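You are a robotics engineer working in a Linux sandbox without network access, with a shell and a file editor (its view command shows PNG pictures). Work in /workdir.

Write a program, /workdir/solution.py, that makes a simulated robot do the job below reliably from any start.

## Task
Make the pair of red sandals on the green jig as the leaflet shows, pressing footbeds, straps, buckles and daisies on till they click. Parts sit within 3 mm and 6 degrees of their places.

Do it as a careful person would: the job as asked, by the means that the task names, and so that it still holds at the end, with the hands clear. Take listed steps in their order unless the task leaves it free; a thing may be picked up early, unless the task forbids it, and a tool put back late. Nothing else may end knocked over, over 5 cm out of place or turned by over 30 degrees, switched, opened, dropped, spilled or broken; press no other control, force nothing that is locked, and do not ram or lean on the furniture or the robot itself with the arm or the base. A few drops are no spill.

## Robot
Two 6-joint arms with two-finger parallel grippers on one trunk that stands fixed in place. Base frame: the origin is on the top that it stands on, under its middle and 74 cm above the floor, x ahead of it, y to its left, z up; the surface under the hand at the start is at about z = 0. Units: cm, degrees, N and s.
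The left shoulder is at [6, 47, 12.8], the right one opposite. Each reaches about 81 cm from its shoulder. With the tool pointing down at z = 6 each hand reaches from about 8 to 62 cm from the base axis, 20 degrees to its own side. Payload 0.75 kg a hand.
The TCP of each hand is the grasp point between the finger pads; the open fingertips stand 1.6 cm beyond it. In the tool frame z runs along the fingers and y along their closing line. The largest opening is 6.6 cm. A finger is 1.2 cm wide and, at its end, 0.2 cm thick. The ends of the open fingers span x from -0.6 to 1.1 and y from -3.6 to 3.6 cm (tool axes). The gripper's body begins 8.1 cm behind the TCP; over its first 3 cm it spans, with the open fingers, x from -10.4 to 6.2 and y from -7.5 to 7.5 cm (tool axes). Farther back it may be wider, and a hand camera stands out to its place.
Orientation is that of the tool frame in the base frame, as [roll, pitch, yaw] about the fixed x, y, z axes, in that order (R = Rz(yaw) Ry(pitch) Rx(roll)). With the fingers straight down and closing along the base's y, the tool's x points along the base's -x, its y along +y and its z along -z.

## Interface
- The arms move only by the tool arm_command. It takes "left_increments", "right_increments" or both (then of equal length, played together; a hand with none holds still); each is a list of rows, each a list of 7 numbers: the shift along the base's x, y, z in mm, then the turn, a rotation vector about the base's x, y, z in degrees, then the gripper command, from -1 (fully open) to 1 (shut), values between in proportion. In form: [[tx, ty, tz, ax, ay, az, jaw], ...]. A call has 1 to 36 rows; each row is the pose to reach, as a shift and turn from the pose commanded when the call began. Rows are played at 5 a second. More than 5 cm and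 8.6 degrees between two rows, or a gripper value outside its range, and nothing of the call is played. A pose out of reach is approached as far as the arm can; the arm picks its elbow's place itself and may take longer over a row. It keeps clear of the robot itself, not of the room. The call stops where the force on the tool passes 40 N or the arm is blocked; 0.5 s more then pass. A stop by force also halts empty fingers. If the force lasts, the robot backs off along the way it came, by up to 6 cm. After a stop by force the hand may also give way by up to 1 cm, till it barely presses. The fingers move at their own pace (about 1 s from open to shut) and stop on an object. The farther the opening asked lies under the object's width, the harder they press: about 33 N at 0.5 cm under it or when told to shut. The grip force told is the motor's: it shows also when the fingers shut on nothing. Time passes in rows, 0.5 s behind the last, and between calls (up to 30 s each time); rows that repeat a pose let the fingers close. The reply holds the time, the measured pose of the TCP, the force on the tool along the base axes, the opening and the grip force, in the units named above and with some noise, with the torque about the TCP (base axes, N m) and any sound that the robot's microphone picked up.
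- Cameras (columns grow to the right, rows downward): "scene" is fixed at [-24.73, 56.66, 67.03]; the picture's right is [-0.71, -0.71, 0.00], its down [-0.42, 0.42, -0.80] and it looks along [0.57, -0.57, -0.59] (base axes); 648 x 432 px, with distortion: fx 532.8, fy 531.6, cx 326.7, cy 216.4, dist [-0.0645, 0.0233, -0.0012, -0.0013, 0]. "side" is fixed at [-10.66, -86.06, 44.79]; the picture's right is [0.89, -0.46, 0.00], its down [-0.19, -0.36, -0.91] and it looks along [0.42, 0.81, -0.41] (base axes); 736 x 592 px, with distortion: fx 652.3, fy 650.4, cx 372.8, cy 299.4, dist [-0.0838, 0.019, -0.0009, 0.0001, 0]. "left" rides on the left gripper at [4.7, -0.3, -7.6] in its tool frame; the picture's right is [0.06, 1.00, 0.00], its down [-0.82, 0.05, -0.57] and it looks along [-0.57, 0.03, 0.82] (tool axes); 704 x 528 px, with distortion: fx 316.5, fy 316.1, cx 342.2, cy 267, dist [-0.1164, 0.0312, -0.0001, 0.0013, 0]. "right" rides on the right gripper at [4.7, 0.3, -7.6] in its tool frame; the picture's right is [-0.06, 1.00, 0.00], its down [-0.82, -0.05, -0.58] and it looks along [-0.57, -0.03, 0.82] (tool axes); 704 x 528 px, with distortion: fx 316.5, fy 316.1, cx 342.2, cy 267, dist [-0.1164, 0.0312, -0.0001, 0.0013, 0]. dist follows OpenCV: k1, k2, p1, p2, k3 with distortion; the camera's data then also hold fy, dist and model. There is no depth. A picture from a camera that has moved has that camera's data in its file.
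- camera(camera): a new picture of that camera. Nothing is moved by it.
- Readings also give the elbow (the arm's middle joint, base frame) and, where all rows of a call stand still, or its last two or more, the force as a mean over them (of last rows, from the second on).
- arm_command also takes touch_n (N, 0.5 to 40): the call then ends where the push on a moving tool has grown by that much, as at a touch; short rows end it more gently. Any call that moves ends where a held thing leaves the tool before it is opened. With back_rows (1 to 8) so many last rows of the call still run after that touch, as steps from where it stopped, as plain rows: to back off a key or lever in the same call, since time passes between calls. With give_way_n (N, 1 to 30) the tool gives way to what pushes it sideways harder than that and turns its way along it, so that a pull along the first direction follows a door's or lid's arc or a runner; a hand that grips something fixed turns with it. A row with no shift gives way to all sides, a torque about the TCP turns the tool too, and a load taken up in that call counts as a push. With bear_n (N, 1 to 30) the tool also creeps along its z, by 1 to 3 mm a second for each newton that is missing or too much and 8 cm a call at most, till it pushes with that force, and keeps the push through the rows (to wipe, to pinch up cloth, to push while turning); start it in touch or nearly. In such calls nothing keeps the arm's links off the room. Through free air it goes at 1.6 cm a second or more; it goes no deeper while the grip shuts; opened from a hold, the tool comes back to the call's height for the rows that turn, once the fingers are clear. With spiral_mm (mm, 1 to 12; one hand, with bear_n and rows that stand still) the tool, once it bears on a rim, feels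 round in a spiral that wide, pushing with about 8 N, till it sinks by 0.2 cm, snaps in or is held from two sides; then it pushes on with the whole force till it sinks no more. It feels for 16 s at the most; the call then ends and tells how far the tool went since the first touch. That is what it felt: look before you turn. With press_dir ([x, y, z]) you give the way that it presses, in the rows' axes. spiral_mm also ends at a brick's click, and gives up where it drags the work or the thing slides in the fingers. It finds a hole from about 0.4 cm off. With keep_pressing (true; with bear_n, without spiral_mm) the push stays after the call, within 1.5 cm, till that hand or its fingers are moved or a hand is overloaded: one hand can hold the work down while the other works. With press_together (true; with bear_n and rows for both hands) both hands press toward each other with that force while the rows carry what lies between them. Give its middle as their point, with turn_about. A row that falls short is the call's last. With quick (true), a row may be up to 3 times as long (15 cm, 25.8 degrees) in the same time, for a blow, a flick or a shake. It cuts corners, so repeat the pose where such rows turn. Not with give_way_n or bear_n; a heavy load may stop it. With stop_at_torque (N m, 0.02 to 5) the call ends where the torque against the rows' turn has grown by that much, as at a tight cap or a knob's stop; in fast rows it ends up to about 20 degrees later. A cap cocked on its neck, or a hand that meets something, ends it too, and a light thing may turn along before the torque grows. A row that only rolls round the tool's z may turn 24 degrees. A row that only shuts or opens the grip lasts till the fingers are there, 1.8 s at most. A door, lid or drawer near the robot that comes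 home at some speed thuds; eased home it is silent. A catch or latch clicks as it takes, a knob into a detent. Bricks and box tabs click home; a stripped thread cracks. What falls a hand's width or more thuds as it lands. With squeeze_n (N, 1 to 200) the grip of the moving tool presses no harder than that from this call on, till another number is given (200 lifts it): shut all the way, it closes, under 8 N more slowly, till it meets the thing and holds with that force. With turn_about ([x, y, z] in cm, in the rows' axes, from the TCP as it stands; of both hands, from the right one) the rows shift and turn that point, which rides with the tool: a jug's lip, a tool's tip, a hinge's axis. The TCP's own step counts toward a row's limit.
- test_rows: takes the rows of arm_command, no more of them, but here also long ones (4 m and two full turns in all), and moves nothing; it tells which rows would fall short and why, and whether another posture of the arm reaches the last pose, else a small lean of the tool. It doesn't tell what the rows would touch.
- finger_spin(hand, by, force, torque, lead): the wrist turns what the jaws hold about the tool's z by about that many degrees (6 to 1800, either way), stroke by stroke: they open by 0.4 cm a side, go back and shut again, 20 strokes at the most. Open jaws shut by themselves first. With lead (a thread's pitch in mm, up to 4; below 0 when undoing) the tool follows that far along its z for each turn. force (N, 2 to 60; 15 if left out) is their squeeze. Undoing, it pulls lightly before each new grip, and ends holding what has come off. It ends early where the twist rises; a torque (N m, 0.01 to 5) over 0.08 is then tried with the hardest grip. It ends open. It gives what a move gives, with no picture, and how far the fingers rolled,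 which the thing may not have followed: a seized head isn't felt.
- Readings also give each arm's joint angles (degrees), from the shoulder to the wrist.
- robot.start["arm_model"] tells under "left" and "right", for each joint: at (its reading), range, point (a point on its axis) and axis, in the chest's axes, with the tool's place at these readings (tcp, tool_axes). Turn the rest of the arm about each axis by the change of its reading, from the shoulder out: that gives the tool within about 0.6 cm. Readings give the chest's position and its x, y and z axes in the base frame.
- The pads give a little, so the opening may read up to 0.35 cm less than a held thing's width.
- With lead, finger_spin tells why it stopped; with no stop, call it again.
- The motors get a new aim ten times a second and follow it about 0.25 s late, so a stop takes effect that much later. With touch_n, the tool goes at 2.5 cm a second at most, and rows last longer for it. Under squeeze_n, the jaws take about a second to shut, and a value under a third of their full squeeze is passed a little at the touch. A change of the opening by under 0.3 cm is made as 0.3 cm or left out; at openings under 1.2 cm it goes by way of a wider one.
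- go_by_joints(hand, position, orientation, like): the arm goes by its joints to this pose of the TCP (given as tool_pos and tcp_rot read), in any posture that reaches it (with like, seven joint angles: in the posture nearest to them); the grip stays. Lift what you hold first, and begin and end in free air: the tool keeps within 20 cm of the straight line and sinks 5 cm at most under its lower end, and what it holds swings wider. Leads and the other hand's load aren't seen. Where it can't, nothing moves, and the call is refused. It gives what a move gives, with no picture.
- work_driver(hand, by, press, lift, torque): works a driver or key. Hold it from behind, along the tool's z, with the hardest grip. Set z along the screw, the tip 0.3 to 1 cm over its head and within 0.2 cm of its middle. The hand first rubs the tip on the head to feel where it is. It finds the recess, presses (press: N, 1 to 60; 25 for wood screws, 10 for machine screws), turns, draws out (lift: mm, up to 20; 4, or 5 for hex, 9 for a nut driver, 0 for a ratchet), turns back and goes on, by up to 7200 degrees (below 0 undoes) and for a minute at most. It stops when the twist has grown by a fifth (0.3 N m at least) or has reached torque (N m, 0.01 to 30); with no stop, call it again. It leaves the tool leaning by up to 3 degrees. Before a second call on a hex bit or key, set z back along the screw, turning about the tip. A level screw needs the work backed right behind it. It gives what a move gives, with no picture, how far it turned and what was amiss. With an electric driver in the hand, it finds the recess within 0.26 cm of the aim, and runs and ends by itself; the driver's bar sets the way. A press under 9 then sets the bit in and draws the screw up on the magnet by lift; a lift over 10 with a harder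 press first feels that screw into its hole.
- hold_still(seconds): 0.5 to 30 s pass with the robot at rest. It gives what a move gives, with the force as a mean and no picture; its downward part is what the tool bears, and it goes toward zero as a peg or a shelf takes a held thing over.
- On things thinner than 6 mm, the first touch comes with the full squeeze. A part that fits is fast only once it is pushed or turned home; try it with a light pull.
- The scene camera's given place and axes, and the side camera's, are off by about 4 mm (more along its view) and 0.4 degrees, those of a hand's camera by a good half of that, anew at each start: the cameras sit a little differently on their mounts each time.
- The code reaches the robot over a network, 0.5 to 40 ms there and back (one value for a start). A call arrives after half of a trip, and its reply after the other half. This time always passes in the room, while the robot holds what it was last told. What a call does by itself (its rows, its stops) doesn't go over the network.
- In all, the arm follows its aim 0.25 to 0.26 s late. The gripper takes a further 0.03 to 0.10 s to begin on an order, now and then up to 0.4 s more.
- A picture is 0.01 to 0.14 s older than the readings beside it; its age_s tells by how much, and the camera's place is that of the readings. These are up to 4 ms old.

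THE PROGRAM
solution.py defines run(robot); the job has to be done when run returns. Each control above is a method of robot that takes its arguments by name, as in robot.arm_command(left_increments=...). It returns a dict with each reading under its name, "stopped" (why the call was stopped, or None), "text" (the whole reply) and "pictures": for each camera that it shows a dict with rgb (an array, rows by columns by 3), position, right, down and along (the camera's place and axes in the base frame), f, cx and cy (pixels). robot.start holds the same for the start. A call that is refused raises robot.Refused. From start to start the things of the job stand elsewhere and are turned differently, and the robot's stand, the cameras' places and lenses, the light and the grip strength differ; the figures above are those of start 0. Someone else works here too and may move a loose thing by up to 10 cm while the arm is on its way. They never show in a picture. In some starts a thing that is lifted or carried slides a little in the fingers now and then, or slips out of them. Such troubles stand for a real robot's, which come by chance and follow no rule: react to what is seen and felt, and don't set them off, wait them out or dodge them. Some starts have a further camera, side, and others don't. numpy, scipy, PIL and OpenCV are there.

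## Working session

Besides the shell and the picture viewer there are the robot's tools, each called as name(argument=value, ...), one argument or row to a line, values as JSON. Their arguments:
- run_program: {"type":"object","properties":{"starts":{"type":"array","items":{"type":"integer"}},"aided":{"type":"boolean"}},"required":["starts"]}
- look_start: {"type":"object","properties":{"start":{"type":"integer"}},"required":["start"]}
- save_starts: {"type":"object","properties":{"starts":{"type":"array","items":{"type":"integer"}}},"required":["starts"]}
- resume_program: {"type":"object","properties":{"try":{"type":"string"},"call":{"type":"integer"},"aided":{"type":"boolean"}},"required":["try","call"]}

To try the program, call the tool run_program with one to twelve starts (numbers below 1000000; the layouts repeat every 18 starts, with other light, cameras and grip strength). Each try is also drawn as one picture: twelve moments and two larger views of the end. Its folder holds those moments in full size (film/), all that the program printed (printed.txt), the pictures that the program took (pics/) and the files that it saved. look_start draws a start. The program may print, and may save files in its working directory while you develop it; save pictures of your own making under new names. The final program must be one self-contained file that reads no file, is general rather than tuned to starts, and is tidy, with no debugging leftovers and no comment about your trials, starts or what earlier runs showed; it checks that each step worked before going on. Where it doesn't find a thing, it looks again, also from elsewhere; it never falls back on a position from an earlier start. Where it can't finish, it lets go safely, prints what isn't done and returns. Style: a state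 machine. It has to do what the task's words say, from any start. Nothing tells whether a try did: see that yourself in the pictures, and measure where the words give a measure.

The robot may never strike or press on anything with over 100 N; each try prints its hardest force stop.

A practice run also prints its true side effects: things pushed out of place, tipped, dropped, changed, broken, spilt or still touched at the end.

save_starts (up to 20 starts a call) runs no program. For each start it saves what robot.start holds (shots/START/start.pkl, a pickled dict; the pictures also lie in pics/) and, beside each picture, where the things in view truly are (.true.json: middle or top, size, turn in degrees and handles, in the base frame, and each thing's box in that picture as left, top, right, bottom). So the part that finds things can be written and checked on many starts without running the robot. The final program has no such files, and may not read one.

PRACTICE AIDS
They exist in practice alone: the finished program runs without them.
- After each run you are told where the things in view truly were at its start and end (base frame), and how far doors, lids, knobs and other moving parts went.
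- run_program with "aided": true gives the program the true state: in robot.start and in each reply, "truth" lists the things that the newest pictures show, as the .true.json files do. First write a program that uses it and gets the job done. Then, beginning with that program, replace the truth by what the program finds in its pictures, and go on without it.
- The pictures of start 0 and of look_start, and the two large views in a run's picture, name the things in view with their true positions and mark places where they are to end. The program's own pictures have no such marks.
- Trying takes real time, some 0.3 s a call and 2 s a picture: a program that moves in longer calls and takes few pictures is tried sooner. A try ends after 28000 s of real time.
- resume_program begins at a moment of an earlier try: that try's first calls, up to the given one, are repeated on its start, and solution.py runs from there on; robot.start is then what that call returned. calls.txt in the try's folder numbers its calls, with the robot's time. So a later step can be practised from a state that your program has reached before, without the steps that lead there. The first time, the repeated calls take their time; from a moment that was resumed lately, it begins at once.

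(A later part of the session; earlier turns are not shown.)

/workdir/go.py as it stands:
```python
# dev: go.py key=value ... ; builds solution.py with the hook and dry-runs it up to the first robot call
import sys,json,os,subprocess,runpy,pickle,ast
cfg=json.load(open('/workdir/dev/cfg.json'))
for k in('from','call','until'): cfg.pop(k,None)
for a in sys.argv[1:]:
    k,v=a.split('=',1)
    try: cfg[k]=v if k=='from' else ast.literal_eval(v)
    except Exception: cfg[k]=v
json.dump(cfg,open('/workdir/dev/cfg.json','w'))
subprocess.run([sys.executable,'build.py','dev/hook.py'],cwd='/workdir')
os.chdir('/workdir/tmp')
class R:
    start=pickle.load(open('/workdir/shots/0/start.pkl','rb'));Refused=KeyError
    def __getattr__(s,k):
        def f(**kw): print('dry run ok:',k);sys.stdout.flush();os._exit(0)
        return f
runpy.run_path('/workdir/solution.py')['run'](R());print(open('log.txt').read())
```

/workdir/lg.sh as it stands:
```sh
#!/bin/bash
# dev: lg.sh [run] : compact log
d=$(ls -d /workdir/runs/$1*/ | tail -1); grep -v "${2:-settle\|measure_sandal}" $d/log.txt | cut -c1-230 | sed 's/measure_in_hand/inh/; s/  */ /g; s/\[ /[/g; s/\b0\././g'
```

```bash
cd /workdir && cat src/i_bench.py src/j_plan.py; cat dev/d.py; cat build.py
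```

```text
# ---------------------------------------------------------------- the bench

WORK_AREA = ((-4, 60), (-56, 56))
GOOD_FIT = .5
UPSIDE_DOWN_DOUBT = .12
UNSEEN_HEIGHT = 7


class Bench:
    """What is known about the things on the table."""

    def __init__(self, hands):
        self.hands, self.calibration = hands, Calibration()
        self.jig = Body(make_jig(), None)
        self.boards = {1: Body(make_board(), None), -1: Body(make_board().mirrored(), None)}
        self.parts = [Part(kind, side) for kind in KINDS for side in (1, -1)]

    @property
    def landmarks(self):
        return [body for body in (self.jig, *self.boards.values()) if body.pose is not None]

    @property
    def bodies(self):
        return self.landmarks + [part for part in self.parts if part.pose is not None]

    def leaflet(self):
        """The middle of the leaflet's lower edge, just behind the boards."""
        places = np.array([board.pose[:2, 3] for board in self.boards.values()])
        return places[:, 0].mean() + LEAFLET_GAP, places[:, 1].mean()

    def half(self, side, overlap=-8):
        """The area on one side of the table's middle, reaching over it by the overlap."""
        return WORK_AREA[0], sorted((self.leaflet()[1] - overlap * side, WORK_AREA[1][side > 0]))

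    def room(self, without=None):
        if len(self.landmarks) < 3:
            return Room([], [hand.shoulder[:3, 3] for hand in self.hands], (44, 0), UNSEEN_HEIGHT)
        return Room([body for body in self.bodies if body is not without],
                    [hand.shoulder[:3, 3] for hand in self.hands], self.leaflet())

    def calibrate(self):
        self.calibration.solve()
        for part in self.parts:
            if part.on_jig is not None:
                part.pose = self.jig.pose @ part.on_jig

    def sandal(self, side):
        return [part for part in self.parts if part.side == side and part.on_jig is not None]

    def seat_of(self, part):
        below = [other for other in self.sandal(part.side) if other is not part]
        if below:
            return below[0].pose @ part.seat
        return self.jig.pose @ shift(*FOOTPRINT * (part.side, 1, 1)) @ shift(z=.08)

    def fit_sandal(self, side, views, doubt):
        """Slides and turns a sandal on the jig to where the views show it."""
        sandal = self.sandal(side)
        fit = fit_edges(sandal, views, self.bodies, sandal[0].pose, spread((doubt, doubt, .002), (.01, .01, 8 * doubt)),
                        (8, 5, 3, 2))
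        for part in sandal:
            part.pose = fit.carry @ part.pose
            part.on_jig = invert(self.jig.pose) @ part.pose
        return fit

    def sight(self, view, landmark, reaches, doubt):
        """Fits a landmark in one view, whose pose may be off by about doubt cm, for the calibration."""
        fit = fit_edges([landmark], [view], self.bodies, view.pose, spread(doubt, 2 * doubt), reaches, 6.)
        if fit.count > 12 and fit.share > .45:
            self.calibration.add(view, landmark, invert(view.pose) @ fit.carry @ landmark.pose, fit.information)
        return fit

    def learn_from(self, view):
        for landmark in self.landmarks:
            self.sight(view, landmark, (8, 4, 2), .3)
        self.calibrate()

    def spot(self, landmark, colour, yaws, views, area):
        """Finds a landmark in the first view that shows it well, however far that view's pose is off."""
        for view in views:
            trials = []
            for place in seeds(colour, landmark.shape.radius, [1.], [view], [], area, 1):
                for _, guess in guesses(landmark.shape, turn(2, yaws), place, [0], [view], [], 8):
                    fit = fit_edges([Body(landmark.shape, guess)], [view], [], view.pose, spread(1.5, 4),
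                                    (28, 20, 12, 8, 5, 3), 6.)
                    trials.append((fit.share * (fit.count > 100), fit.carry @ guess, fit.information))
            share, seen, information = max(trials, key=lambda trial: trial[0], default=(0, None, None))
            if share > (.7 if landmark is self.jig else .45):
                if landmark.pose is None:
                    landmark.pose = level_pose(*seen[:2, 3], 0, yaw_of(seen))
                self.calibration.add(view, landmark, invert(view.pose) @ seen, information)
                self.calibrate()
                return True
        return False

    def find_landmarks(self, hand, views):
        """Calibrates an arm on the jig and on its own board; False if one of them isn't found."""
        for landmark, colour, yaws, middle in ((self.jig, GREEN, np.arange(0, 360, 10), 0),
                                               (self.boards[hand.side], BROWN, np.arange(-120, -59, 6), 28)):
            centre = np.array([33, middle * hand.side, 1])
            ranked = sorted(views, key=lambda view: -view.shows(view.project(
                level_grid(np.arange(-12, 13), np.arange(-12, 13), 0) + centre)).sum()
                / np.linalg.norm(view.pose[:3, 3] - centre) ** .5)
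            if not self.spot(landmark, colour, yaws, ranked[:4], centre[:2, None] + (-22, 22)):
                return False
            for view in ranked[:6]:
                self.sight(view, landmark, (24, 16, 10, 6, 3), 1.)
                self.calibrate()
        return True

    def recalibrate(self, views, reaches):
        self.calibration.sightings.clear()
        for view, landmark in itertools.product(views, self.landmarks):
            self.sight(view, landmark, reaches, .3)
        self.calibrate()

    def refine(self, part, views, reaches=(6, 3, 2), doubt=(.3, 6)):
        """Fits a part's pose to the views; doubt says how far off it may be, in cm and degrees."""
        fit = fit_edges([part], views, self.bodies, shift(*part.middle), spread(*doubt), reaches,
                        min(4., 1.5 * part.shape.radius))
        part.pose = fit.carry @ part.pose
        return fit

    def measure(self, part, views):
        """Like refine, but takes a part to lie flat unless the pictures speak against it."""
        free, leaning = self.refine(part, views), part.pose
        up = unit(part.pose[2, :3] * (abs(part.pose[2, :3]) == abs(part.pose[2, :3]).max()))
        if up @ part.pose[2, :3] > np.cos(np.radians(14)):
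            middle = shift(*part.middle)
            part.pose = middle @ from_twist(np.r_[0, 0, 0, np.cross(part.pose[:3, :3] @ up, (0, 0, 1))]) @ invert(
                middle) @ part.pose
            flat = self.refine(part, views, (8, 4, 3, 2), (.2, (.2, .2, 4)))
            if flat.share > free.share - .04:
                return flat
        part.pose = leaning
        return free

    def find(self, part, views, area):
        """Searches these views for a part, within the area; it has no pose afterwards if it isn't there."""
        expected, part.pose = [] if part.pose is None else [part.pose], None
        others, room, size = self.bodies, self.room(), part.shape.radius
        for colour in part.kind.colours:
            trials = []
            for place in seeds(colour, size, np.arange(.6, min(5, 3 * size), .7), views, others, area, 8, room):
                grounds = room.ground(raised(place + oblong(size / 2, size / 2, size / 3), 0)).round(1)
                floors = np.percentile(grounds, [0, 50, 100], method='nearest').clip(0, np.median(grounds) + .9)
                trials += guesses(part.shape, part.rotations(), place, np.unique(floors),
                                  best_views(views, np.r_[place, 2], 5), others, 6)
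            fits = []
            for part.pose in expected + [guess for _, guess in sorted(trials, key=lambda trial: -trial[0])[:14]]:
                fit = self.refine(part, best_views(views, part.middle, 5), (12, 8, 5, 3, 2), (.5, 12))
                fits.append((fit.share - UPSIDE_DOWN_DOUBT * (part.pose[2, 2] < -.7), part.pose))
            share, part.pose = max(fits, key=lambda fit: fit[0], default=(0, None))
            if share > GOOD_FIT:
                return self.measure(part, best_views(views, part.middle, 5))
        part.pose = None
        return None
# ---------------------------------------------------------------- planning

STAND_OFF = 4.5
STEP_COST = 8.


@dataclass
class Step:
    """One carry of a part: to its seat, or to a place from which it can be taken better."""
    hand: Hand
    grasp: Grasp
    goal: np.ndarray
    seats: bool


def backed_off(tool, grasp, distance):
    return tool @ shift(*distance * grasp.way_out)


def posture_cost(hand, tools):
    """How awkward tool poses are for an arm; infinite where it can't take them."""
    joints = hand.linkage.joints(tools)
    slack = np.minimum(joints - JOINT_LOW, JOINT_HIGH - joints)
    from_base = np.linalg.norm(tools[..., :2, 3] - hand.shoulder[:2, 3], axis=-1)
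    cost = (4 * (ramp(slack, 25, 0) ** 2 * (1, 1, 1, 1, 1, .3)).sum(-1) + 4 * ramp(from_base, 22, 12)
            + (np.degrees(np.arccos(np.clip(-tools[..., 2, 2], -1, 1))) / 28) ** 2)
    return np.where(within_limits(joints, 2), cost, np.inf)


def grasp_costs(hands, grasps, poses, room):
    """Cost of each hand and grasp for taking or leaving a part at each of the poses."""
    costs = np.full((len(poses), len(hands), len(grasps)), np.inf)
    for g, grasp in enumerate(grasps):
        tools = poses @ grasp.tool
        which = np.flatnonzero(tools[:, 2, 2] < -.45)
        postures = np.transpose([np.max([posture_cost(hand, at) for at in (
            tools[which], backed_off(tools[which], grasp, STAND_OFF), shift(z=STAND_OFF) @ tools[which])], 0)
            for hand in hands])
        reached = np.isfinite(postures).any(1)
        which, postures = which[reached], postures[reached]
        roominess = np.full(len(which), 3)
        for distance in (0, 1.2, 3):
            free = roominess > 0
            roominess[free] = np.minimum(roominess[free], room.roominess(
                backed_off(tools[which[free]], grasp, distance), *gripper_points(grasp.gap)))
        costs[which, :, g] = postures + grasp.cost / 2 + np.array([np.inf, 4, 1, 0])[roominess, None]
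    return costs


def free_spots(part, room, hands):
    """Roomy level places for setting a part down: some near each arm and some between them."""
    grid = level_grid(np.arange(8, 50, 1.), np.arange(-45, 46, 1.), 0)
    ground = room.ground(grid)
    size = 2 * int(part.shape.radius + 1.2) + 1
    level = (ndimage.maximum_filter(ground, size) - ndimage.minimum_filter(ground, size) < .05) & (ground < 1.2)
    space = ndimage.distance_transform_edt(ground < 2)
    grid[..., 2] = ground
    spots = []
    for wish in [(14, 0)] + [hand.shoulder[:2, 3] + (x, -hand.side * y) for hand in hands
                             for x, y in ((8, 28), (28, 14))]:
        merit = np.where(level, 3 * np.minimum(space, 9) - np.linalg.norm(grid[..., :2] - wish, axis=-1), -np.inf)
        if np.isfinite(merit.max()):
            spots.append(grid[np.unravel_index(merit.argmax(), merit.shape)].copy())
            level &= np.linalg.norm(grid[..., :2] - spots[-1][:2], axis=-1) > 4
    return spots


def resting_poses(part, spots):
    """The part at each spot, turned all ways, on each side on which it rests safely."""
    leans = [turn(0, x) @ turn(1, y) for x, y in part.kind.leans if x % 90 == y % 90 == 0]
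    rotations = (turn(2, np.arange(0, 360, 20))[:, None] @ leans).reshape(-1, 3, 3)
    heights = -((part.shape.corners - part.shape.middle) @ rotations[:, 2].T).min(0)
    return np.vstack([pose(rotations, spot + np.outer(heights, (0, 0, 1))) @ shift(*-part.shape.middle)
                      for spot in spots])


class Planner:
    """Finds the cheapest way of a part to its seat, by way of other places if need be."""

    def __init__(self, part, seat, hands, room, under_way=None):
        self.part, self.hands, self.room = part, hands, room
        self.grasps = part.grasps() + ([under_way.grasp] if under_way else [])
        seats = seat @ pose(turn(2, np.arange(part.kind.folds) * 360 / part.kind.folds))
        self.poses, self.first_rest = np.vstack([part.pose[None], seats]), 1 + len(seats)
        self.costs = grasp_costs(hands, self.grasps, self.poses, room)
        self.costs[1:] += [(1 + grasp.tool[2, 2]) * 25 + grasp.cost for grasp in self.grasps]
        if under_way:
            self.costs[0] = np.inf
            self.costs[0, hands.index(under_way.hand), -1] = 0

    def bar_seats(self):
        """The part has to be set down and taken anew before it goes to its seat."""
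        self.costs[1:self.first_rest, :, -1] = np.inf

    def first_step(self):
        direct = (self.costs[0] + self.costs[1:self.first_rest].min(0)).min()
        if direct > STEP_COST + 4 and len(self.poses) == self.first_rest:
            rests = resting_poses(self.part, free_spots(self.part, self.room, self.hands))
            self.poses = np.vstack([self.poses, rests])
            self.costs = np.vstack([self.costs, grasp_costs(self.hands, self.grasps, rests, self.room)])
        to_go = np.full(len(self.poses), np.inf)
        for _ in range(5):
            to_go[0], to_go[1:self.first_rest] = np.inf, 0
            onward = self.costs + to_go[:, None, None]
            to_go = (self.costs + onward.min(0)).min((1, 2)) + STEP_COST
        totals = self.costs[0] + onward.min(0)
        if not np.isfinite(totals.min()):
            return None
        h, g = np.unravel_index(totals.argmin(), totals.shape)
        goal = onward[:, h, g].argmin()
        self.chosen = np.array([0, goal]), h, g
        return Step(self.hands[h], self.grasps[g], self.poses[goal], goal < self.first_rest)

    def rule_out(self, ends):
        """Bars the last step's grasp at its start, its goal or both."""
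        nodes, h, g = self.chosen
        self.costs[nodes[ends], h, g] = np.inf
import sys; sys.path[:0]=['/workdir/dev','/workdir']
from sol import *
from tools import *
import time
np.set_printoptions(precision=2,suppress=True,linewidth=200)
class Stub:
    def __init__(s,start): s.start=start
def load(run):
    st,out=pickle.load(open(glob.glob(f'/workdir/runs/*_start{run}/data.pkl')[-1],'rb'))
    for _,r,_,_ in out:
        for p in r['pictures'].values(): p['rgb']=cv2.imdecode(p['rgb'],1)
    return st,out
def overlay(v,bodies,box=None,scale=1,reach=3,gamma=1.,mask=True):
    box=box or(0,0,*v.image.shape[1::-1]);img=np.clip(v.image*v.gains,0,255).astype(np.uint8)[:,:,::-1].copy()
    if mask: img[v.free==0,0]=np.maximum(img[v.free==0,0],90)
    im=crop(img,box,scale,None,gamma);A=[Aspect(v,b) for b in bodies]
    for a in A:
        P,n,c=a.outline(A,4.)
        if not len(P): continue
        uv=v.pixels(P);o,w=v.find_edges(uv,n,c,reach)
        for p,nn,oo,ww in zip(uv,n,o,w):
            f=lambda p:tuple((((p-box[:2]+.5)*scale-.5)*16).astype(int))
            if ww>.12: cv2.line(im,f(p),f(p+oo*nn),(0,255,255),1,cv2.LINE_AA,4)
            cv2.circle(im,f(p),14,(0,255,0) if ww>.12 else (255,0,255),-1,cv2.LINE_AA,4)
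    return im
def closeup(v,b,bodies,size=330,pad=12,gamma=.7,reach=3):
    uv=v.project(apply(b.pose,b.shape.corners));c=(uv.min(0)+uv.max(0))/2;half=int(np.ptp(uv,axis=0).max()/2+pad);x,y=max(int(c[0])-half,0),max(int(c[1])-half,0)
    return cv2.resize(overlay(v,bodies,(x,y,x+2*half,y+2*half),size/2/half,reach,gamma),(size,size))
def ck(run,call):
    import sol
    if not hasattr(sol,'unpickle'):
        src=open('/workdir/dev/hook.py').read().replace("LOG=open('log.txt','w')","LOG=None");exec(src,sol.__dict__)
    return sol.unpickle(glob.glob(f'/workdir/runs/{run}*/ck{call}.pkl')[0])
def tw(T): t=to_twist(T);return np.r_[t[:3],np.degrees(t[3:])].round(2)
def show(ims,cols=None,name='a'):
    cols=cols or len(ims);h=max(i.shape[0] for i in ims);w=max(i.shape[1] for i in ims)
    ims=[np.pad(i,((0,h-i.shape[0]),(0,w-i.shape[1]),(0,0))) for i in ims];ims+=[ims[0]*0]*(-len(ims)%cols)
    cv2.imwrite(f'/workdir/tmp/{name}.png',np.vstack([np.hstack(ims[k:k+cols]) for k in range(0,len(ims),cols)]))
import glob,sys
def text(extra=(),upto=None):
    files=sorted(glob.glob('/workdir/src/*.py'))
    return '\n\n\n'.join(open(f).read().strip('\n') for f in files+list(extra))+'\n'
if __name__=='__main__':
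    open('/workdir/dev/sol.py','w').write(text())
    open('/workdir/solution.py','w').write(text(sys.argv[1:]))
```

```bash
cd /workdir && python go.py
```

```text
dry run ok: go_by_joints
```

run_program(
  starts=[184,185,188,190],
  aided=true,
)

```text
start 184: the program ran to its end; ended at 1213 s after 805 calls; force stops 9, the hardest at 46 N; side effects: none; picture: runs/019_start184/film.png
truly, at the start (base frame, cm): sandal jig middle [35.4, 0.0, 1.3], turned -90.0 degrees; left child outsole middle [40.2, 19.0, 2.3], turned -90.0 degrees; right child outsole middle [40.2, -19.0, 2.3], turned -90.0 degrees; left child footbed middle [40.2, 28.7, 2.4], turned -90.0 degrees; heel strap middle [24.1, 16.9, 3.1], turned -15.0 degrees; left instep strap middle [27.3, 26.6, 1.9], turned -113.0 degrees; buckle middle [22.2, 35.2, 1.2], turned -163.0 degrees; left toe strap middle [33.2, 36.6, 1.6], turned -62.0 degrees; daisy button middle [47.6, 37.5, 1.3], turned 75.0 degrees; right child footbed middle [40.2, -28.7, 2.4], turned -90.0 degrees; heel strap middle [26.2, -19.0, 3.1], turned -90.0 degrees; right instep strap middle [26.8, -27.3, 1.9], turned -41.0 degrees; buckle middle [42.5, -35.7, 1.2], turned 130.0 degrees; right toe strap middle [17.5, -35.3, 0.8], turned 65.0 degrees; daisy button middle [38.4, -40.7, 0.9], turned -178.0 degrees; left sandal board middle [36.0, 27.5, 0.8], turned -90.0 degrees
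truly, at the end (base frame, cm): sandal jig middle [35.5, 0.0, 1.3], turned -90.0 degrees; left child outsole middle [35.8, 5.5, 2.6], turned -90.0 degrees; right child outsole middle [35.6, -5.5, 2.6], turned -90.0 degrees; left child footbed middle [35.8, 5.5, 3.7], turned -91.0 degrees; heel strap middle [29.7, 5.7, 5.7], turned -91.0 degrees; left instep strap middle [35.3, 5.6, 6.1], turned -91.0 degrees; buckle middle [22.2, 35.2, 1.2], turned -163.0 degrees; left toe strap middle [39.4, 5.4, 5.6], turned -91.0 degrees; daisy button middle [47.6, 37.5, 1.3], turned 75.0 degrees; right child footbed middle [35.6, -5.5, 3.7], turned -90.0 degrees; heel strap middle [29.5, -5.5, 5.7], turned -90.0 degrees; right instep strap middle [35.1, -5.6, 6.1], turned -90.0 degrees; buckle middle [42.5, -35.7, 1.2], turned 130.0 degrees; right toe strap middle [18.2, -34.4, 0.8], turned 54.0 degrees; daisy button middle [38.4, -40.7, 0.9], turned -178.0 degrees; right sandal board middle [36.0, -27.5, 0.8], turned -90.0 degrees
left outsole: it does not sit in its place
right toe strap: stopped in row 3 (right hand): the force on the tool passed its limit at 43 N (the readings are from after the stop); the commanded pose is now the measured one
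right toe strap: stopped in row 3 (right hand): the force on the tool passed its limit at 40 N (the readings are from after the stop); the commanded pose is now the measured one
right toe strap: stopped in row 3 (right hand): the force on the tool passed its limit at 42 N (the readings are from after the stop); the commanded pose is now the measured one
right toe strap: stopped in row 3 (right hand): the force on the tool passed its limit at 40 N (the readings are from after the stop); the commanded pose is now the measured one
right toe strap: stopped in row 3 (right hand): the force on the tool passed its limit at 40 N (the readings are from after the stop); the commanded pose is now the measured one
right toe strap: stopped in row 3 (right hand): the force on the tool passed its limit at 46 N (the readings are from after the stop); the commanded pose is now the measured one
right toe strap: stopped in row 3 (right hand): the force on the tool passed its limit at 40 N (the readings are from after the stop); the commanded pose is now the measured one
right toe strap: stopped in row 3 (right hand): the force on the tool passed its limit at 41 N (the readings are from after the stop); the commanded pose is now the measured one
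right toe strap: stopped in row 3 (right hand): the force on the tool passed its limit at 40 N (the readings are from after the stop); the commanded pose is now the measured one
Not done: right toe strap, left buckle, right buckle, left daisy, right daisy

start 185: the program ran to its end; ended at 1572 s after 1021 calls; force stops 1, the hardest at 71 N; side effects: sd daisy l is still touched; sd buckle l is still touched; picture: runs/019_start185/film.png
truly, at the start (base frame, cm): sandal jig middle [30.4, 5.0, 1.3], turned -90.0 degrees; left child outsole middle [35.2, 24.0, 2.3], turned -90.0 degrees; right child outsole middle [35.2, -14.0, 2.3], turned -90.0 degrees; left child footbed middle [36.3, 36.2, 2.4], turned -112.0 degrees; heel strap middle [21.1, 22.8, 3.1], turned 141.0 degrees; left instep strap middle [21.5, 32.5, 3.4], turned -90.0 degrees; buckle middle [28.6, 43.6, 1.2], turned -130.0 degrees; left toe strap middle [24.4, 46.3, 1.4], turned 100.0 degrees; daisy button middle [33.6, 44.8, 1.3], turned -136.0 degrees; right child footbed middle [35.2, -23.7, 2.4], turned -90.0 degrees; heel strap middle [21.2, -14.0, 3.1], turned -90.0 degrees; right instep strap middle [21.0, -25.4, 1.9], turned 15.0 degrees; buckle middle [41.2, -33.6, 1.2], turned -140.0 degrees; right toe strap middle [7.3, -25.6, 0.8], turned 58.0 degrees; daisy button middle [29.7, -31.0, 1.3], turned -118.0 degrees; right sandal board middle [31.0, -22.5, 0.8], turned -90.0 degrees
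truly, at the end (base frame, cm): sandal jig middle [30.5, 5.0, 1.3], turned -90.0 degrees; left child outsole middle [30.6, 10.5, 2.9], turned -89.0 degrees; right child outsole middle [30.8, -0.6, 2.6], turned -89.0 degrees; left child footbed middle [30.5, 10.5, 4.0], turned -89.0 degrees; heel strap middle [24.3, 10.5, 5.8], turned -89.0 degrees; left instep strap middle [29.9, 10.6, 6.4], turned -89.0 degrees; buckle middle [29.8, 10.9, 9.0], turned 90.0 degrees; left toe strap middle [34.0, 10.5, 6.1], turned -89.0 degrees; daisy button middle [31.8, 11.0, 9.2], turned -178.0 degrees; right child footbed middle [30.8, -0.6, 3.7], turned -89.0 degrees; heel strap middle [24.7, -0.7, 5.7], turned -89.0 degrees; right instep strap middle [30.3, -0.7, 6.1], turned -89.0 degrees; buckle middle [30.3, -1.0, 8.7], turned -89.0 degrees; right toe strap middle [34.4, -0.5, 5.5], turned -89.0 degrees; daisy button middle [29.7, -31.0, 1.3], turned -118.0 degrees; left sandal board middle [31.0, 32.5, 0.8], turned -90.0 degrees
left toe strap: it has shifted in the fingers
right toe strap: it has been moved
left daisy: no place for it as it is held
left daisy: no place for it as it is held
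left daisy: no place for it as it is held
left daisy: no place for it as it is held
left daisy: no place for it as it is held
left daisy: row 1 steps farther than a row can; nothing moved
left daisy: row 1 steps farther than a row can; nothing moved
left daisy: stopped in row 2 (left hand): the force on the tool passed its limit at 71 N (the readings are from after the stop); the commanded pose is now the measured one
left daisy: row 1 steps farther than a row can; nothing moved
left daisy: row 1 steps farther than a row can; nothing moved
left daisy: no free way
left daisy: no free way
Not done: left daisy, right daisy

start 188: the program ran to its end; ended at 1545 s after 1023 calls; force stops 5, the hardest at 47 N; side effects: none; picture: runs/019_start188/film.png
truly, at the start (base frame, cm): sandal jig middle [35.4, 0.0, 1.3], turned -90.0 degrees; left child outsole middle [40.2, 19.0, 2.3], turned -90.0 degrees; right child outsole middle [40.2, -20.7, 2.3], turned -93.0 degrees; left child footbed middle [40.2, 28.7, 2.4], turned -90.0 degrees; heel strap middle [26.2, 19.0, 3.1], turned -90.0 degrees; left instep strap middle [26.5, 27.5, 3.4], turned -90.0 degrees; buckle middle [28.5, 39.1, 1.2], turned 52.0 degrees; left toe strap middle [39.8, 40.8, 1.3], turned -119.0 degrees; daisy button middle [50.7, 37.6, 0.9], turned 61.0 degrees; right child footbed middle [39.8, -30.4, 2.4], turned -93.0 degrees; heel strap middle [26.2, -20.1, 3.1], turned -93.0 degrees; right instep strap middle [25.3, -31.6, 1.9], turned -106.0 degrees; buckle middle [48.9, -38.4, 1.2], turned -27.0 degrees; right toe strap middle [22.8, -39.1, 1.6], turned 17.0 degrees; daisy button middle [34.2, -37.8, 1.3], turned -149.0 degrees; left sandal board middle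 [36.0, 27.5, 0.8], turned -90.0 degrees
truly, at the end (base frame, cm): sandal jig middle [35.4, 0.0, 1.3], turned -90.0 degrees; left child outsole middle [35.6, 5.4, 2.6], turned -90.0 degrees; right child outsole middle [35.7, -5.5, 2.6], turned -90.0 degrees; left child footbed middle [35.6, 5.4, 3.7], turned -90.0 degrees; heel strap middle [29.5, 5.5, 5.7], turned -90.0 degrees; left instep strap middle [35.1, 5.5, 6.1], turned -91.0 degrees; buckle middle [35.1, 5.8, 8.7], turned 90.0 degrees; left toe strap middle [39.2, 5.4, 5.6], turned -90.0 degrees; daisy button middle [50.7, 37.6, 0.9], turned 61.0 degrees; right child footbed middle [35.7, -5.5, 3.7], turned -90.0 degrees; heel strap middle [29.6, -5.5, 5.7], turned -90.0 degrees; right instep strap middle [35.2, -5.6, 6.1], turned -90.0 degrees; buckle middle [35.2, -5.9, 8.7], turned 91.0 degrees; right toe strap middle [39.3, -5.4, 5.5], turned -90.0 degrees; daisy button middle [39.2, 5.7, 7.7], turned 90.0 degrees; right sandal board middle [36.5, -28.1, 0.8], turned -93.0 degrees
right toe strap: stopped in row 3 (right hand): the force on the tool passed its limit at 40 N (the readings are from after the stop); the commanded pose is now the measured one
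right toe strap: stopped in row 3 (right hand): the force on the tool passed its limit at 43 N (the readings are from after the stop); the commanded pose is now the measured one
right toe strap: stopped in row 3 (right hand): the force on the tool passed its limit at 40 N (the readings are from after the stop); the commanded pose is now the measured one
right toe strap: stopped in row 7 (right hand): the force on the tool passed its limit at 47 N (the readings are from after the stop); the commanded pose is now the measured one
right toe strap: stopped in row 3 (right hand): the force on the tool passed its limit at 40 N (the readings are from after the stop); the commanded pose is now the measured one
right toe strap: it is not seen in the fingers
left daisy: it has shifted in the fingers
right daisy: it is not where it was
right daisy: no way to take it
right daisy: no way to take it
right daisy: no way to take it
right daisy: no way to take it
right daisy: no way to take it
right daisy: no way to take it
right daisy: no way to take it
right daisy: no way to take it
Not done: right daisy

start 190: the program ran to its end; ended at 1393 s after 916 calls; force stops 0; side effects: none; picture: runs/019_start190/film.png
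truly, at the start (base frame, cm): sandal jig middle [30.4, 5.0, 1.3], turned -90.0 degrees; left child outsole middle [35.2, 24.0, 2.3], turned -90.0 degrees; right child outsole middle [35.2, -14.0, 2.3], turned -90.0 degrees; left child footbed middle [35.2, 33.7, 2.4], turned -90.0 degrees; heel strap middle [21.2, 24.0, 3.1], turned -90.0 degrees; left instep strap middle [21.9, 35.2, 1.9], turned 157.0 degrees; buckle middle [39.5, 41.4, 1.2], turned 91.0 degrees; left toe strap middle [24.4, 46.1, 1.4], turned 104.0 degrees; daisy button middle [43.0, 44.0, 1.3], turned -93.0 degrees; right child footbed middle [35.2, -23.7, 2.4], turned -90.0 degrees; heel strap middle [20.1, -13.5, 3.1], turned -70.0 degrees; right instep strap middle [21.5, -22.5, 3.4], turned -90.0 degrees; buckle middle [28.1, -35.9, 0.9], turned 81.0 degrees; right toe strap middle [15.1, -29.3, 0.9], turned 84.0 degrees; daisy button middle [41.6, -32.0, 1.3], turned -39.0 degrees; left sandal board middle [31.0, 32.5, 0.8], turned -90.0 degrees
truly, at the end (base frame, cm): sandal jig middle [30.5, 5.0, 1.3], turned -90.0 degrees; left child outsole middle [30.9, 10.5, 2.6], turned -90.0 degrees; right child outsole middle [30.7, -0.5, 2.6], turned -90.0 degrees; left child footbed middle [30.9, 10.5, 3.7], turned -90.0 degrees; heel strap middle [24.8, 10.6, 5.7], turned -90.0 degrees; left instep strap middle [30.4, 10.6, 6.1], turned -90.0 degrees; buckle middle [30.4, 10.9, 8.7], turned 88.0 degrees; left toe strap middle [34.5, 10.4, 5.6], turned -91.0 degrees; daisy button middle [13.3, -0.3, 0.5], turned 101.0 degrees; right child footbed middle [30.7, -0.5, 3.7], turned -90.0 degrees; heel strap middle [24.6, -0.6, 5.7], turned -90.0 degrees; right instep strap middle [30.2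, -0.6, 6.1], turned -90.0 degrees; buckle middle [30.2, -0.9, 8.7], turned -90.0 degrees; right toe strap middle [34.3, -0.5, 5.5], turned -90.0 degrees; daisy button middle [41.6, -32.0, 1.3], turned -39.0 degrees; left sandal board middle [32.3, 31.7, 0.8], turned -90.0 degrees
left daisy: no place for it as it is held
left daisy: it is not seen in the fingers
left daisy: no free way
left daisy: no free way
left daisy: no free way
left daisy: no free way
left daisy: no free way
left daisy: no free way
left daisy: no free way
left daisy: no free way
left daisy: no free way
left daisy: no free way
Not done: left daisy, right daisy
```

```bash
cd /workdir; cat tmp/ps.txt | tail -2; ./lg.sh 019_start184 | head -120
```

```text
18:44:08 0 359
18:44:18 0 344
[78] examine left outsole
 examine .76 true [40.2, 19.0, 2.3] y-90.0 t0 me [40.59 18.79 2.63] y-92 t8
 choose_step left w5.6 tilt 8>0 True
 approach [.97 148. .36 4.81]
 measure_load .94/1 [-.13 -.01 .04 .28 .09 .27] o5.57
 measure_load .90/1 [-.1 -. .03 .3 .21 .37] o5.57
 measure_load .96/1 [-.12 -.02 .03 -.01 .21 .34] o5.57
 push [.01 .02 -.04] [-.03 .07 -.03] -
!! [117] inspect left outsole: Setback it does not sit in its place
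[117] examine left outsole
 examine .70 true [35.8, 5.5, 2.6] y-90.0 t0 me [36.04 5.36 2.89] y-92 t9
 choose_step left w5.6 tilt 10>8 True
 approach [.97 155. .41 4.46]
 measure_load .92/1 [-.19 .01 .12 .56 8.48 .17] o5.54
 choose_step left w5.6 tilt 7>1 True
 measure_load .93/1 [-.01 -. .01 -.02 .06 .01] o5.54
 measure_load .96/1 [-.04 -.02 .01 -.41 .05 -.01] o5.54
 push [-.02 .03 -. ] [-.04 .05 -.01] -
 inspect .71 [-.13 .03 -.01 .43 .39 -.46] sandal [-.12 .06 -.51] true [35.8, 5.6, 2.6] y-90.0 t0 me [36. 5.49 2.53] y-91 t0
[156] examine right outsole
 examine .88 true [40.2, -19.0, 2.3] y-90.0 t0 me [40.2 -19.25 2.29] y-91 t0
 choose_step right w5.6 tilt 0>0 True
 approach [.97 151. .11 .22]
 measure_load .96/1 [.01 .01 -.02 .31 .41 .14] o5.52
 measure_load .85/1 [.05 . -.02 .12 .37 .1 ] o5.52
 measure_load .97/1 [.04 . -.03 .13 .37 .12] o5.52
 push [.06 -.02 . ] [.06 -.02 . ] -
 inspect .91 [-.03 -.05 .08 -.21 -.87 .21] sandal [-.05 -.03 .24] true [35.7, -5.4, 2.6] y-90.0 t0 me [35.82 -5.6 2.53] y-90 t0
[198] examine left footbed
 examine .84 true [40.2, 28.7, 2.4] y-90.0 t0 me [40.65 28.59 2.34] y-90 t0
 choose_step left w5.46 tilt 0>0 True
 approach [.8 180. .08 .17]
 measure_load .71/19 [-.02 .04 .02 .21 -.12 .47] o4.94
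 measure_load .67/19 [-.05 .04 .02 .12 -.03 .44] o4.94
 measure_load .68/19 [-.04 .03 . .25 -.09 .3 ] o5.47
 push [.04 -.07 .26] [.03 -.05 .12] -
 push [-.01 -.13 .23] 4:10/.22 8:15/.19 12:21/.11 [-.04 -.08 .12] SNAP
 inspect .65 [.08 .07 .04 -.34 1.3 -.14] sandal [-.02 .12 -.42] true [35.9, 5.5, 3.7] y-91.0 t0 me [36.06 5.38 3.66] y-91 t0
[248] examine right footbed
 examine .91 true [40.2, -28.7, 2.4] y-90.0 t0 me [40.19 -28.96 2.39] y-90 t0
 choose_step right w5.46 tilt 0>0 True
 approach [.85 174. .05 .29]
 measure_load .80/1 [.08 -.05 .03 -.14 -.22 -.07] o4.99
 measure_load .68/19 [.09 -.05 .03 -.18 -.31 -.04] o4.99
 measure_load .70/19 [.05 -.04 -.02 -.22 .08 .1 ] o5.5
 push [-.02 .02 .13] [-.01 .02 .13] -
 push [.04 -.05 .19] 4:12/.17 8:17/.14 12:18/.12 16:25/.05 [.04 -.05 .12] SNAP
 inspect .74 [. -.02 .01 -.06 -.21 -.15] sandal [-.06 -.05 .14] true [35.7, -5.4, 3.7] y-90.0 t0 me [35.8 -5.59 3.66] y-90 t0
[298] examine left heel strap
 examine .92 true [24.1, 16.9, 3.1] y-15.0 t0 me [24.35 16.86 3.1 ] y-15 t0
 choose_step left w5.2 tilt 0>0 True
 approach [.96 161. .09 .64]
 measure_load .93/1 [.08 -. -.05 -.24 -.89 -.2 ] o5.04
 measure_load .95/1 [-.01 .01 .03 -.04 2.87 -.13] o5.04
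 measure_load .95/1 [-. . .03 -.04 2.81 -.17] o5.04
 push [.02 -.06 .11] 4:9/.09 8:17/.06 12:19/-.03 [-.08 .06 .1 ] SNAP
 inspect .90 [-.16 -.1 -.02 -.25 .02 -.48] sandal [-.15 .04 -1.05] true [29.6, 5.7, 5.7] y-91.0 t0 me [29.79 5.65 5.74] y-92 t0
[345] examine right heel strap
 examine .88 true [26.2, -19.0, 3.1] y-90.0 t0 me [26.16 -19.14 3.12] y-91 t0
 choose_step right w5.2 tilt 0>0 True
 approach [.96 162. .11 .17]
 measure_load .96/1 [.16 .01 -.04 .38 -.38 .01] o5.04
 measure_load .95/1 [.17 .01 -.04 .32 -.4 -. ] o5.04
 measure_load .94/1 [.17 .01 -.04 .33 -.38 -.01] o5.04
 push [.15 .02 .77] 4:11/.10 8:16/.09 12:19/-.01 [.14 -.04 .03] SNAP
 inspect .87 [-. -.06 .01 -.77 -.15 -.2 ] sandal [-.01 -.05 . ] true [29.6, -5.4, 5.7] y-90.0 t0 me [29.6 -5.57 5.74] y-90 t0
[386] examine left instep strap
 examine .79 true [27.3, 26.6, 1.9] y-113.0 t90 me [27.6 26.62 1.89] y-114 t90
 choose_step left w5.4 tilt 45>45 [30. 26. .8]
 approach [.77 105. .22 1.31]
 measure_load .74/1 [-.05 .01 -.14 -.62 .53 -.35] o5.33
 measure_load .74/1 [-.06 . -.1 -.02 .61 .3 ] o5.33
[419] examine left instep strap
 examine .68 true [29.6, 26.0, 3.4] y120.0 t0 me [29.98 25.93 3.48] y120 t1
 choose_step left w5.4 tilt 1>0 True
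 approach [.76 103. .13 .75]
 measure_load .82/1 [.05 .02 -.07 .63 -.81 -.28] o5.33
 measure_load .64/19 [.03 .02 -.04 .66 -.89 .22] o5.33
 measure_load .68/19 [.05 .01 -.06 .44 -1.43 .17] o5.33
 push [-. -.12 .2 ] 4:12/.15 8:15/.13 12:19/.11 16:25/.03 [. -.09 .03] SNAP
 inspect .89 [-.01 .01 -.07 -.51 -.11 -.13] sandal [-.15 .07 -.95] true [35.3, 5.6, 6.1] y-91.0 t0 me [35.48 5.57 6.13] y-91 t0
[467] examine right instep strap
 examine .90 true [26.8, -27.3, 1.9] y-41.0 t90 me [26.66 -27.45 1.89] y-41 t90
 choose_step right w5.4 tilt 0>0 [11.7 -17.67 1.1 ]
 approach [.78 144. .08 .56]
 measure_load .80/1 [.13 -.01 -.05 -.02 1. .12] o5.33
 measure_load .74/1 [.14 -.01 -.07 -.03 1.15 -.12] o5.33
[493] examine right instep strap
 examine .82 true [13.9, -18.8, 1.1] y60.0 t90 me [13.86 -18.84 1.09] y60 t90
 choose_step right w5.4 tilt 45>45 [30. -33. .8]
 approach [.83 116. .15 1.46]
 measure_load .66/19 [.25 . -.08 -.14 .86 -.19] o5.33
 measure_load .83/1 [.25 -. -.08 .18 1.18 .05] o5.33
[526] examine right instep strap
 examine .70 true [30.2, -32.8, 3.4] y-160.0 t0 me [30.03 -32.94 3.52] y-160 t0
 choose_step right w5.4 tilt 0>0 True
 approach [.87 102. .13 .94]
 measure_load .79/1 [.1 .01 -.07 .95 -1.14 -.01] o5.33
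 measure_load .69/19 [.1 .01 -.08 1.08 -1.18 .04] o5.33
 measure_load .75/1 [.12 .02 -.11 .84 -1.33 -.22] o5.33
 push [.11 -.02 .2 ] 4:9/.16 8:15/.14 12:18/.05 [.08 -.08 .11] SNAP
 inspect .89 [.08 -.15 .02 -.57 .04 -.22] sandal [.07 -.17 -.02] true [35.1, -5.6, 6.1] y-90.0 t0 me [35.14 -5.77 6.14] y-90 t0
[564] examine left toe strap
 examine .68 true [33.2, 36.6, 1.6] y-62.0 t90 me [33.62 36.54 1.58] y-62 t90
 choose_step left w6.4 tilt 45>45 [30. 33. .8]
 approach [.84 108. .08 1.02]
 measure_load .86/1 [-.15 .06 -.07 .71 .37 .69] o6.24
 measure_load .87/1 [-.13 .04 -.09 .72 .62 .57] o6.24
[596] examine left toe strap
 examine .73 true [29.8, 33.1, 2.9] y-20.0 t0 me [30.26 33.03 2.99] y-20 t0
 choose_step left w1.6 tilt 0>0 True
 approach [.89 80. .04 .29]
 measure_load .79/1 [.03 -.01 .01 2.45 .99 .11] o1.39
 measure_load .86/1 [.07 .01 -.02 3.3 .32 .17] o1.39
 measure_load .83/1 [.06 .01 -.04 3.79 .35 .35] o1.39
 push [.1 -.14 .1 ] 4:11/.08 8:14/.07 12:18/.08 16:20/-.02 [.04 -.07 -.01] SNAP
 inspect .85 [.05 -.07 -.04 -.79 -.74 .02] sandal [-.12 .08 -1. ] true [39.4, 5.4, 5.6] y-91.0 t0 me [39.63 5.32 5.62] y-91 t0
[638] examine right toe strap
 examine .75 true [17.5, -35.3, .8] y65.0 t90 me [17.38 -35.39 .81] y65 t90
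 choose_step right w0.4 tilt 30>60 [30. -33. .8]
```

```bash
cd /workdir && ./lg.sh 019_start184 | sed -n 121,140p; echo; ./lg.sh 019_start185 | grep -v "measure_load \.[6-9]\|approach" | cut -c1-170 | tail -62
```

```text
 approach [.85 70. .09 .68]
 >> 655 stopped in row 3 (right hand): the force on the tool passed its limit at 43 N (the readings are from after the stop); the commande 
!! [655] pick right toe strap: Blocked stopped in row 3 (right hand): the force on the tool passed its limit at 43 N (the readings are from
[657] examine right toe strap
 examine .74 true [17.5, -35.2, .8] y65.0 t90 me [17.43 -35.3 .81] y64 t90
 choose_step right w0.4 tilt 30>60 [30. -33. .8]
 approach [.86 73. .05 .95]
 >> 674 stopped in row 3 (right hand): the force on the tool passed its limit at 40 N (the readings are from after the stop); the commande 
!! [674] pick right toe strap: Blocked stopped in row 3 (right hand): the force on the tool passed its limit at 40 N (the readings are from
[676] examine right toe strap
 examine .77 true [17.5, -35.1, .8] y64.0 t90 me [17.42 -35.2 .8 ] y64 t90
 choose_step right w0.4 tilt 30>60 [30. -33. .8]
 approach [.86 70. .07 .77]
 >> 692 stopped in row 3 (right hand): the force on the tool passed its limit at 42 N (the readings are from after the stop); the commande 
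!! [692] pick right toe strap: Blocked stopped in row 3 (right hand): the force on the tool passed its limit at 42 N (the readings are from
[694] examine right toe strap
 examine .78 true [17.5, -35.1, .8] y64.0 t90 me [17.43 -35.16 .78] y64 t90
 choose_step right w0.4 tilt 30>60 [30. -33. .8]
 approach [.89 70. .06 .67]
 >> 710 stopped in row 3 (right hand): the force on the tool passed its limit at 40 N (the readings are from after the stop); the commande 

 push [.08 -.02 .52] 4:16/.51 8:22/.51 12:23/.50 [.09 -.04 .51] -
 measure_load .58/19 [-.04 -.02 -.32 -.56 5.09 .14] o1.82
 measure_load .51/19 [.01 -.06 -.37 -2.7 2.61 -.46] o1.82
 measure_load .58/19 [-.03 -.04 -.33 -1.62 5.02 -.36] o1.82
 push [.03 -.02 .4 ] 4:11/.19 8:15/.12 [.07 .04 .12] SNAP
 inspect .59 [-.02 .07 -.04 2.88 -.2 -.47] sandal [-.01 -.08 .11] true [30.1, 10.9, 8.7] y90.0 t0 me [30.64 10.86 8.72] y-90 t0
[690] examine right buckle
 examine .75 true [41.2, -33.6, 1.2] y-140.0 t0 me [41.64 -33.73 1.18] y-139 t10
 choose_step right w2.4 tilt 5>15 True
 measure_load .55/19 [-.28 -.03 -.08 .13 7.65 1.88] o2.33
 choose_step right w2.4 tilt 6>7 True
 push [.03 .01 .16] 4:8/-.03 8:14/-.05 12:14/-.14 [-.09 .03 -.09] SNAP
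 inspect .61 [.07 .05 -.15 4.72 1.86 -.76] sandal [.18 .07 1.05] true [30.3, -1.0, 8.7] y-89.0 t0 me [30.77 -1.05 8.72] y-89 t0
[731] examine left daisy
 examine .84 true [33.6, 44.8, 1.3] y-136.0 t0 me [34.2 44.88 1.32] y134 t0
 choose_step left w1.9 tilt 0>0 True
 push [.03 -.05 .61] 4:18/.60 8:21/.57 12:22/.23 16:26/.19 20:28/.15 24:30/.03 28:36/.00 [-.07 .1 .05] -
 choose_step False
!! [773] carry left daisy: Setback no place for it as it is held
[779] examine left daisy
 examine .87 true [34.4, 32.9, 1.3] y7.0 t0 me [35. 32.94 1.25] y142 t0
 choose_step left w1.9 tilt 0>0 True
 push [-.01 -.03 .68] 4:19/.63 8:20/.63 12:24/.54 [-.07 -.13 .51] -
 choose_step False
!! [813] carry left daisy: Setback no place for it as it is held
[819] examine left daisy
 examine .82 true [34.3, 32.9, 1.3] y133.0 t0 me [34.88 32.94 1.25] y-92 t0
 choose_step left w1.9 tilt 0>0 True
 push [. . .68] 4:20/.65 8:21/.61 12:24/.43 16:24/.16 20:29/.15 24:33/.13 [-.06 .02 .19] -
 choose_step False
!! [856] carry left daisy: Setback no place for it as it is held
[862] examine left daisy
 examine .84 true [34.6, 32.8, 1.3] y129.0 t0 me [35.19 32.87 1.28] y129 t0
 choose_step left w1.9 tilt 0>0 True
 push [.07 -.02 .68] 4:20/.66 8:22/.64 12:26/.57 [.09 -.07 .58] -
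 choose_step False
!! [898] carry left daisy: Setback no place for it as it is held
[904] examine left daisy
 examine .86 true [34.0, 32.7, 1.3] y-89.0 t0 me [34.6 32.71 1.23] y-44 t0
 choose_step left w1.9 tilt 0>0 True
 push [.07 -.06 .69] 4:18/.67 8:22/.62 12:25/.56 [.05 -.07 .57] -
 choose_step False
!! [940] carry left daisy: Setback no place for it as it is held
[946] examine left daisy
 examine .84 true [34.4, 32.8, 1.3] y-136.0 t0 me [34.93 32.9 1.24] y44 t0
 choose_step left w1.9 tilt 0>0 True
!! [970] seat left daisy: Refused row 1 steps farther than a row can; nothing moved
!! [970] recover left daisy: Refused row 1 steps farther than a row can; nothing moved
 >> 974 stopped in row 2 (left hand): the force on the tool passed its limit at 71 N (the readings are from after the stop); the commanded 
!! [974] lay_down left daisy: Blocked stopped in row 2 (left hand): the force on the tool passed its limit at 71 N (the readings are from 
[981] examine left daisy
 examine .67 true [13.3, 18.8, .5] y96.0 t0 me [13.79 18.82 .43] y5 t0
 choose_step left w1.9 tilt 0>0 True
 measure_load .56/19 [-.03 .02 -.09 .22 .98 -.21] o1.84
!! [1004] seat left daisy: Refused row 1 steps farther than a row can; nothing moved
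!! [1005] lay_down left daisy: Refused row 1 steps farther than a row can; nothing moved
!! [1005] give_up left daisy: Refused row 1 steps farther than a row can; nothing moved
!! [1011] lay_down left daisy: Blocked no free way
!! [1011] give_up left daisy: Blocked no free way
!! [1017] lay_down left daisy: Blocked no free way
!! [1017] give_up left daisy: Blocked no free way
end 1017 1569.1 cpu 155 MB 305 missing ['left daisy', 'right daisy']
```

View /workdir/runs/019_start185/film.png

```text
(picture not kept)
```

```bash
cd /workdir && ./lg.sh 019_start185 | grep -n "" | sed -n '/\[731\]/,/\[819\]/p' | cut -c1-170; echo; ./lg.sh 019_start188 | grep -v "measure_load \.[6-9]\|approach\|>>" | cut -c1-170 | sed -n '/examine right toe/,$p' | head -70
```

```text
145:[731] examine left daisy
146: examine .84 true [33.6, 44.8, 1.3] y-136.0 t0 me [34.2 44.88 1.32] y134 t0
147: choose_step left w1.9 tilt 0>0 True
148: approach [.9 137. .09 1.32]
149: measure_load .73/1 [-.04 .01 -.04 .44 3.46 -.53] o1.84
150: measure_load .78/1 [.04 .02 -.18 .16 2.47 -1.83] o1.84
151: measure_load .86/1 [.06 .01 -.25 -.42 3. -1.77] o1.84
152: push [.03 -.05 .61] 4:18/.60 8:21/.57 12:22/.23 16:26/.19 20:28/.15 24:30/.03 28:36/.00 [-.07 .1 .05] -
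153: measure_load .73/19 [-.58 .09 -.5 -.6 31.23 -9.11] o1.8
154: choose_step False
155:!! [773] carry left daisy: Setback no place for it as it is held
156:[779] examine left daisy
157: examine .87 true [34.4, 32.9, 1.3] y7.0 t0 me [35. 32.94 1.25] y142 t0
158: choose_step left w1.9 tilt 0>0 True
159: approach [.9 139. .15 .71]
160: measure_load .91/1 [.07 -. -.19 -.31 3.18 .03] o1.8
161: measure_load .74/19 [.11 -.03 -.26 -1.25 5.08 1.99] o1.79
162: measure_load .88/1 [.1 -.05 -.23 -2.02 5.11 2.87] o1.79
163: push [-.01 -.03 .68] 4:19/.63 8:20/.63 12:24/.54 [-.07 -.13 .51] -
164: measure_load .76/1 [-.23 -.03 -.19 -.68 18.09 2.78] o1.79
165: choose_step False
166:!! [813] carry left daisy: Setback no place for it as it is held
167:[819] examine left daisy

[544] examine right toe strap
 examine .81 true [22.8, -39.1, 1.6] y17.0 t90 me [22.4 -39.55 1.56] y17 t90
 choose_step right w0.4 tilt 30>60 [29. -32. .8]
!! [564] pick right toe strap: Blocked stopped in row 3 (right hand): the force on the tool passed its limit at 40 N (the readings are from
[566] examine right toe strap
 examine .82 true [22.9, -38.9, 1.6] y16.0 t90 me [22.56 -39.34 1.59] y16 t90
 choose_step right w0.4 tilt 30>60 [29. -32. .8]
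!! [583] pick right toe strap: Blocked stopped in row 3 (right hand): the force on the tool passed its limit at 43 N (the readings are from
[585] examine right toe strap
 examine .80 true [23.2, -38.7, 1.6] y16.0 t90 me [22.78 -39.15 1.58] y16 t90
 choose_step right w0.4 tilt 30>60 [29. -32. .8]
!! [602] pick right toe strap: Blocked stopped in row 3 (right hand): the force on the tool passed its limit at 40 N (the readings are from
[604] examine right toe strap
 examine .83 true [23.3, -38.7, 1.6] y16.0 t90 me [22.97 -39.1 1.53] y16 t90
 choose_step right w0.4 tilt 30>60 [29. -32. .8]
!! [618] pick right toe strap: Blocked stopped in row 7 (right hand): the force on the tool passed its limit at 47 N (the readings are from
[620] examine right toe strap
 examine .81 true [23.6, -38.1, 1.6] y15.0 t90 me [23.24 -38.53 1.55] y15 t90
 choose_step right w0.4 tilt 30>60 [29. -32. .8]
!! [637] pick right toe strap: Blocked stopped in row 3 (right hand): the force on the tool passed its limit at 40 N (the readings are from
[639] examine right toe strap
 examine .81 true [23.8, -37.8, 1.6] y14.0 t90 me [23.43 -38.26 1.53] y14 t90
 choose_step right w0.4 tilt 30>60 [29. -32. .8]
!! [662] pick right toe strap: Setback it is not seen in the fingers
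[668] examine right toe strap
 examine .73 true [29.8, -31.8, 1.6] y27.0 t90 me [29.51 -32.29 1.54] y27 t90
 choose_step right w6.4 tilt 38>52 [14. -19. .]
[695] examine right toe strap
 examine .89 true [14.3, -18.7, 2.1] y-120.0 t0 me [14. -19. 2.16] y-120 t0
 choose_step right w1.6 tilt 0>0 True
 push [.08 -.07 .1 ] 4:11/.06 8:14/.06 12:21/.03 16:22/-.05 [.07 -.05 -.01] SNAP
 inspect .82 [. .05 -.04 .4 .12 -.05] sandal [.07 -.11 .19] true [39.3, -5.4, 5.5] y-90.0 t0 me [39.08 -5.86 5.63] y-90 t0
[740] examine left buckle
 examine .62 true [28.5, 39.1, 1.2] y52.0 t0 me [28.56 38.93 1.2 ] y-129 t8
 choose_step left w2.4 tilt 8>0 True
 push [.02 -. .11] 4:12/-.04 8:14/-.06 12:15/-.13 [.01 .06 -.12] SNAP
 inspect .61 [-.01 .08 -.05 2.3 -.92 .65] sandal [-.05 -.16 -.22] true [35.1, 5.9, 8.7] y90.0 t0 me [34.94 5.57 8.73] y-91 t0
[782] examine right buckle
 examine .70 true [49.6, -37.6, 1.2] y-27.0 t0 me [49.25 -38.15 1.21] y152 t0
 choose_step right w1.9 tilt 7>8 True
 measure_load .44/19 [.02 -.06 -.04 -1.64 -2.43 .05] o1.82
 measure_load .46/19 [.04 -.07 -.06 -1.49 -3.01 -. ] o1.82
 push [-.01 .02 .31] 4:10/.10 8:14/.06 12:16/-.00 [.1 -.18 .17] SNAP
 inspect .62 [.08 .1 -.04 5.73 .66 -.52] sandal [.1 -.07 -.05] true [35.2, -5.9, 8.7] y91.0 t0 me [34.95 -6.29 8.72] y-90 t0
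[904] examine left daisy
 examine .87 true [34.9, -36.9, 1.3] y-149.0 t0 me [34.54 -37.32 1.3 ] y-14 t0
 choose_step right w1.9 tilt 23>22 True
!! [926] carry left daisy: Setback it has shifted in the fingers
 choose_step right w1.9 tilt 18>30 True
 push [.06 .05 .54] 4:13/.50 [.03 -. .53] SNAP
 inspect .83 [-.06 -.03 .01 -.58 .62 -.01] sandal [. -.16 -.4 ] true [39.2, 5.7, 7.7] y90.0 t0 me [39.08 5.33 7.76] y-136 t0
[953] examine right daisy
!! [961] examine right daisy: Setback it is not where it was
[973] examine right daisy
 examine .58 true [39.2, 5.7, 7.7] y90.0 t0 me [22.77 -29.06 .28] y-95 t74
 choose_step False
!! [979] plan right daisy: Setback no way to take it
[979] examine right daisy
 examine .46 true [39.2, 5.7, 7.7] y90.0 t0 me [22.67 -28.87 .1 ] y-116 t66
 choose_step False
!! [985] plan right daisy: Setback no way to take it
[985] examine right daisy
 examine .50 true [39.2, 5.7, 7.7] y90.0 t0 me [22.71 -28.84 .1 ] y-117 t66
 choose_step False
!! [991] plan right daisy: Setback no way to take it
[991] examine right daisy
 examine .55 true [39.2, 5.7, 7.7] y90.0 t0 me [22.7 -28.84 .09] y-115 t67
 choose_step False
!! [997] plan right daisy: Setback no way to take it
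[997] examine right daisy
```

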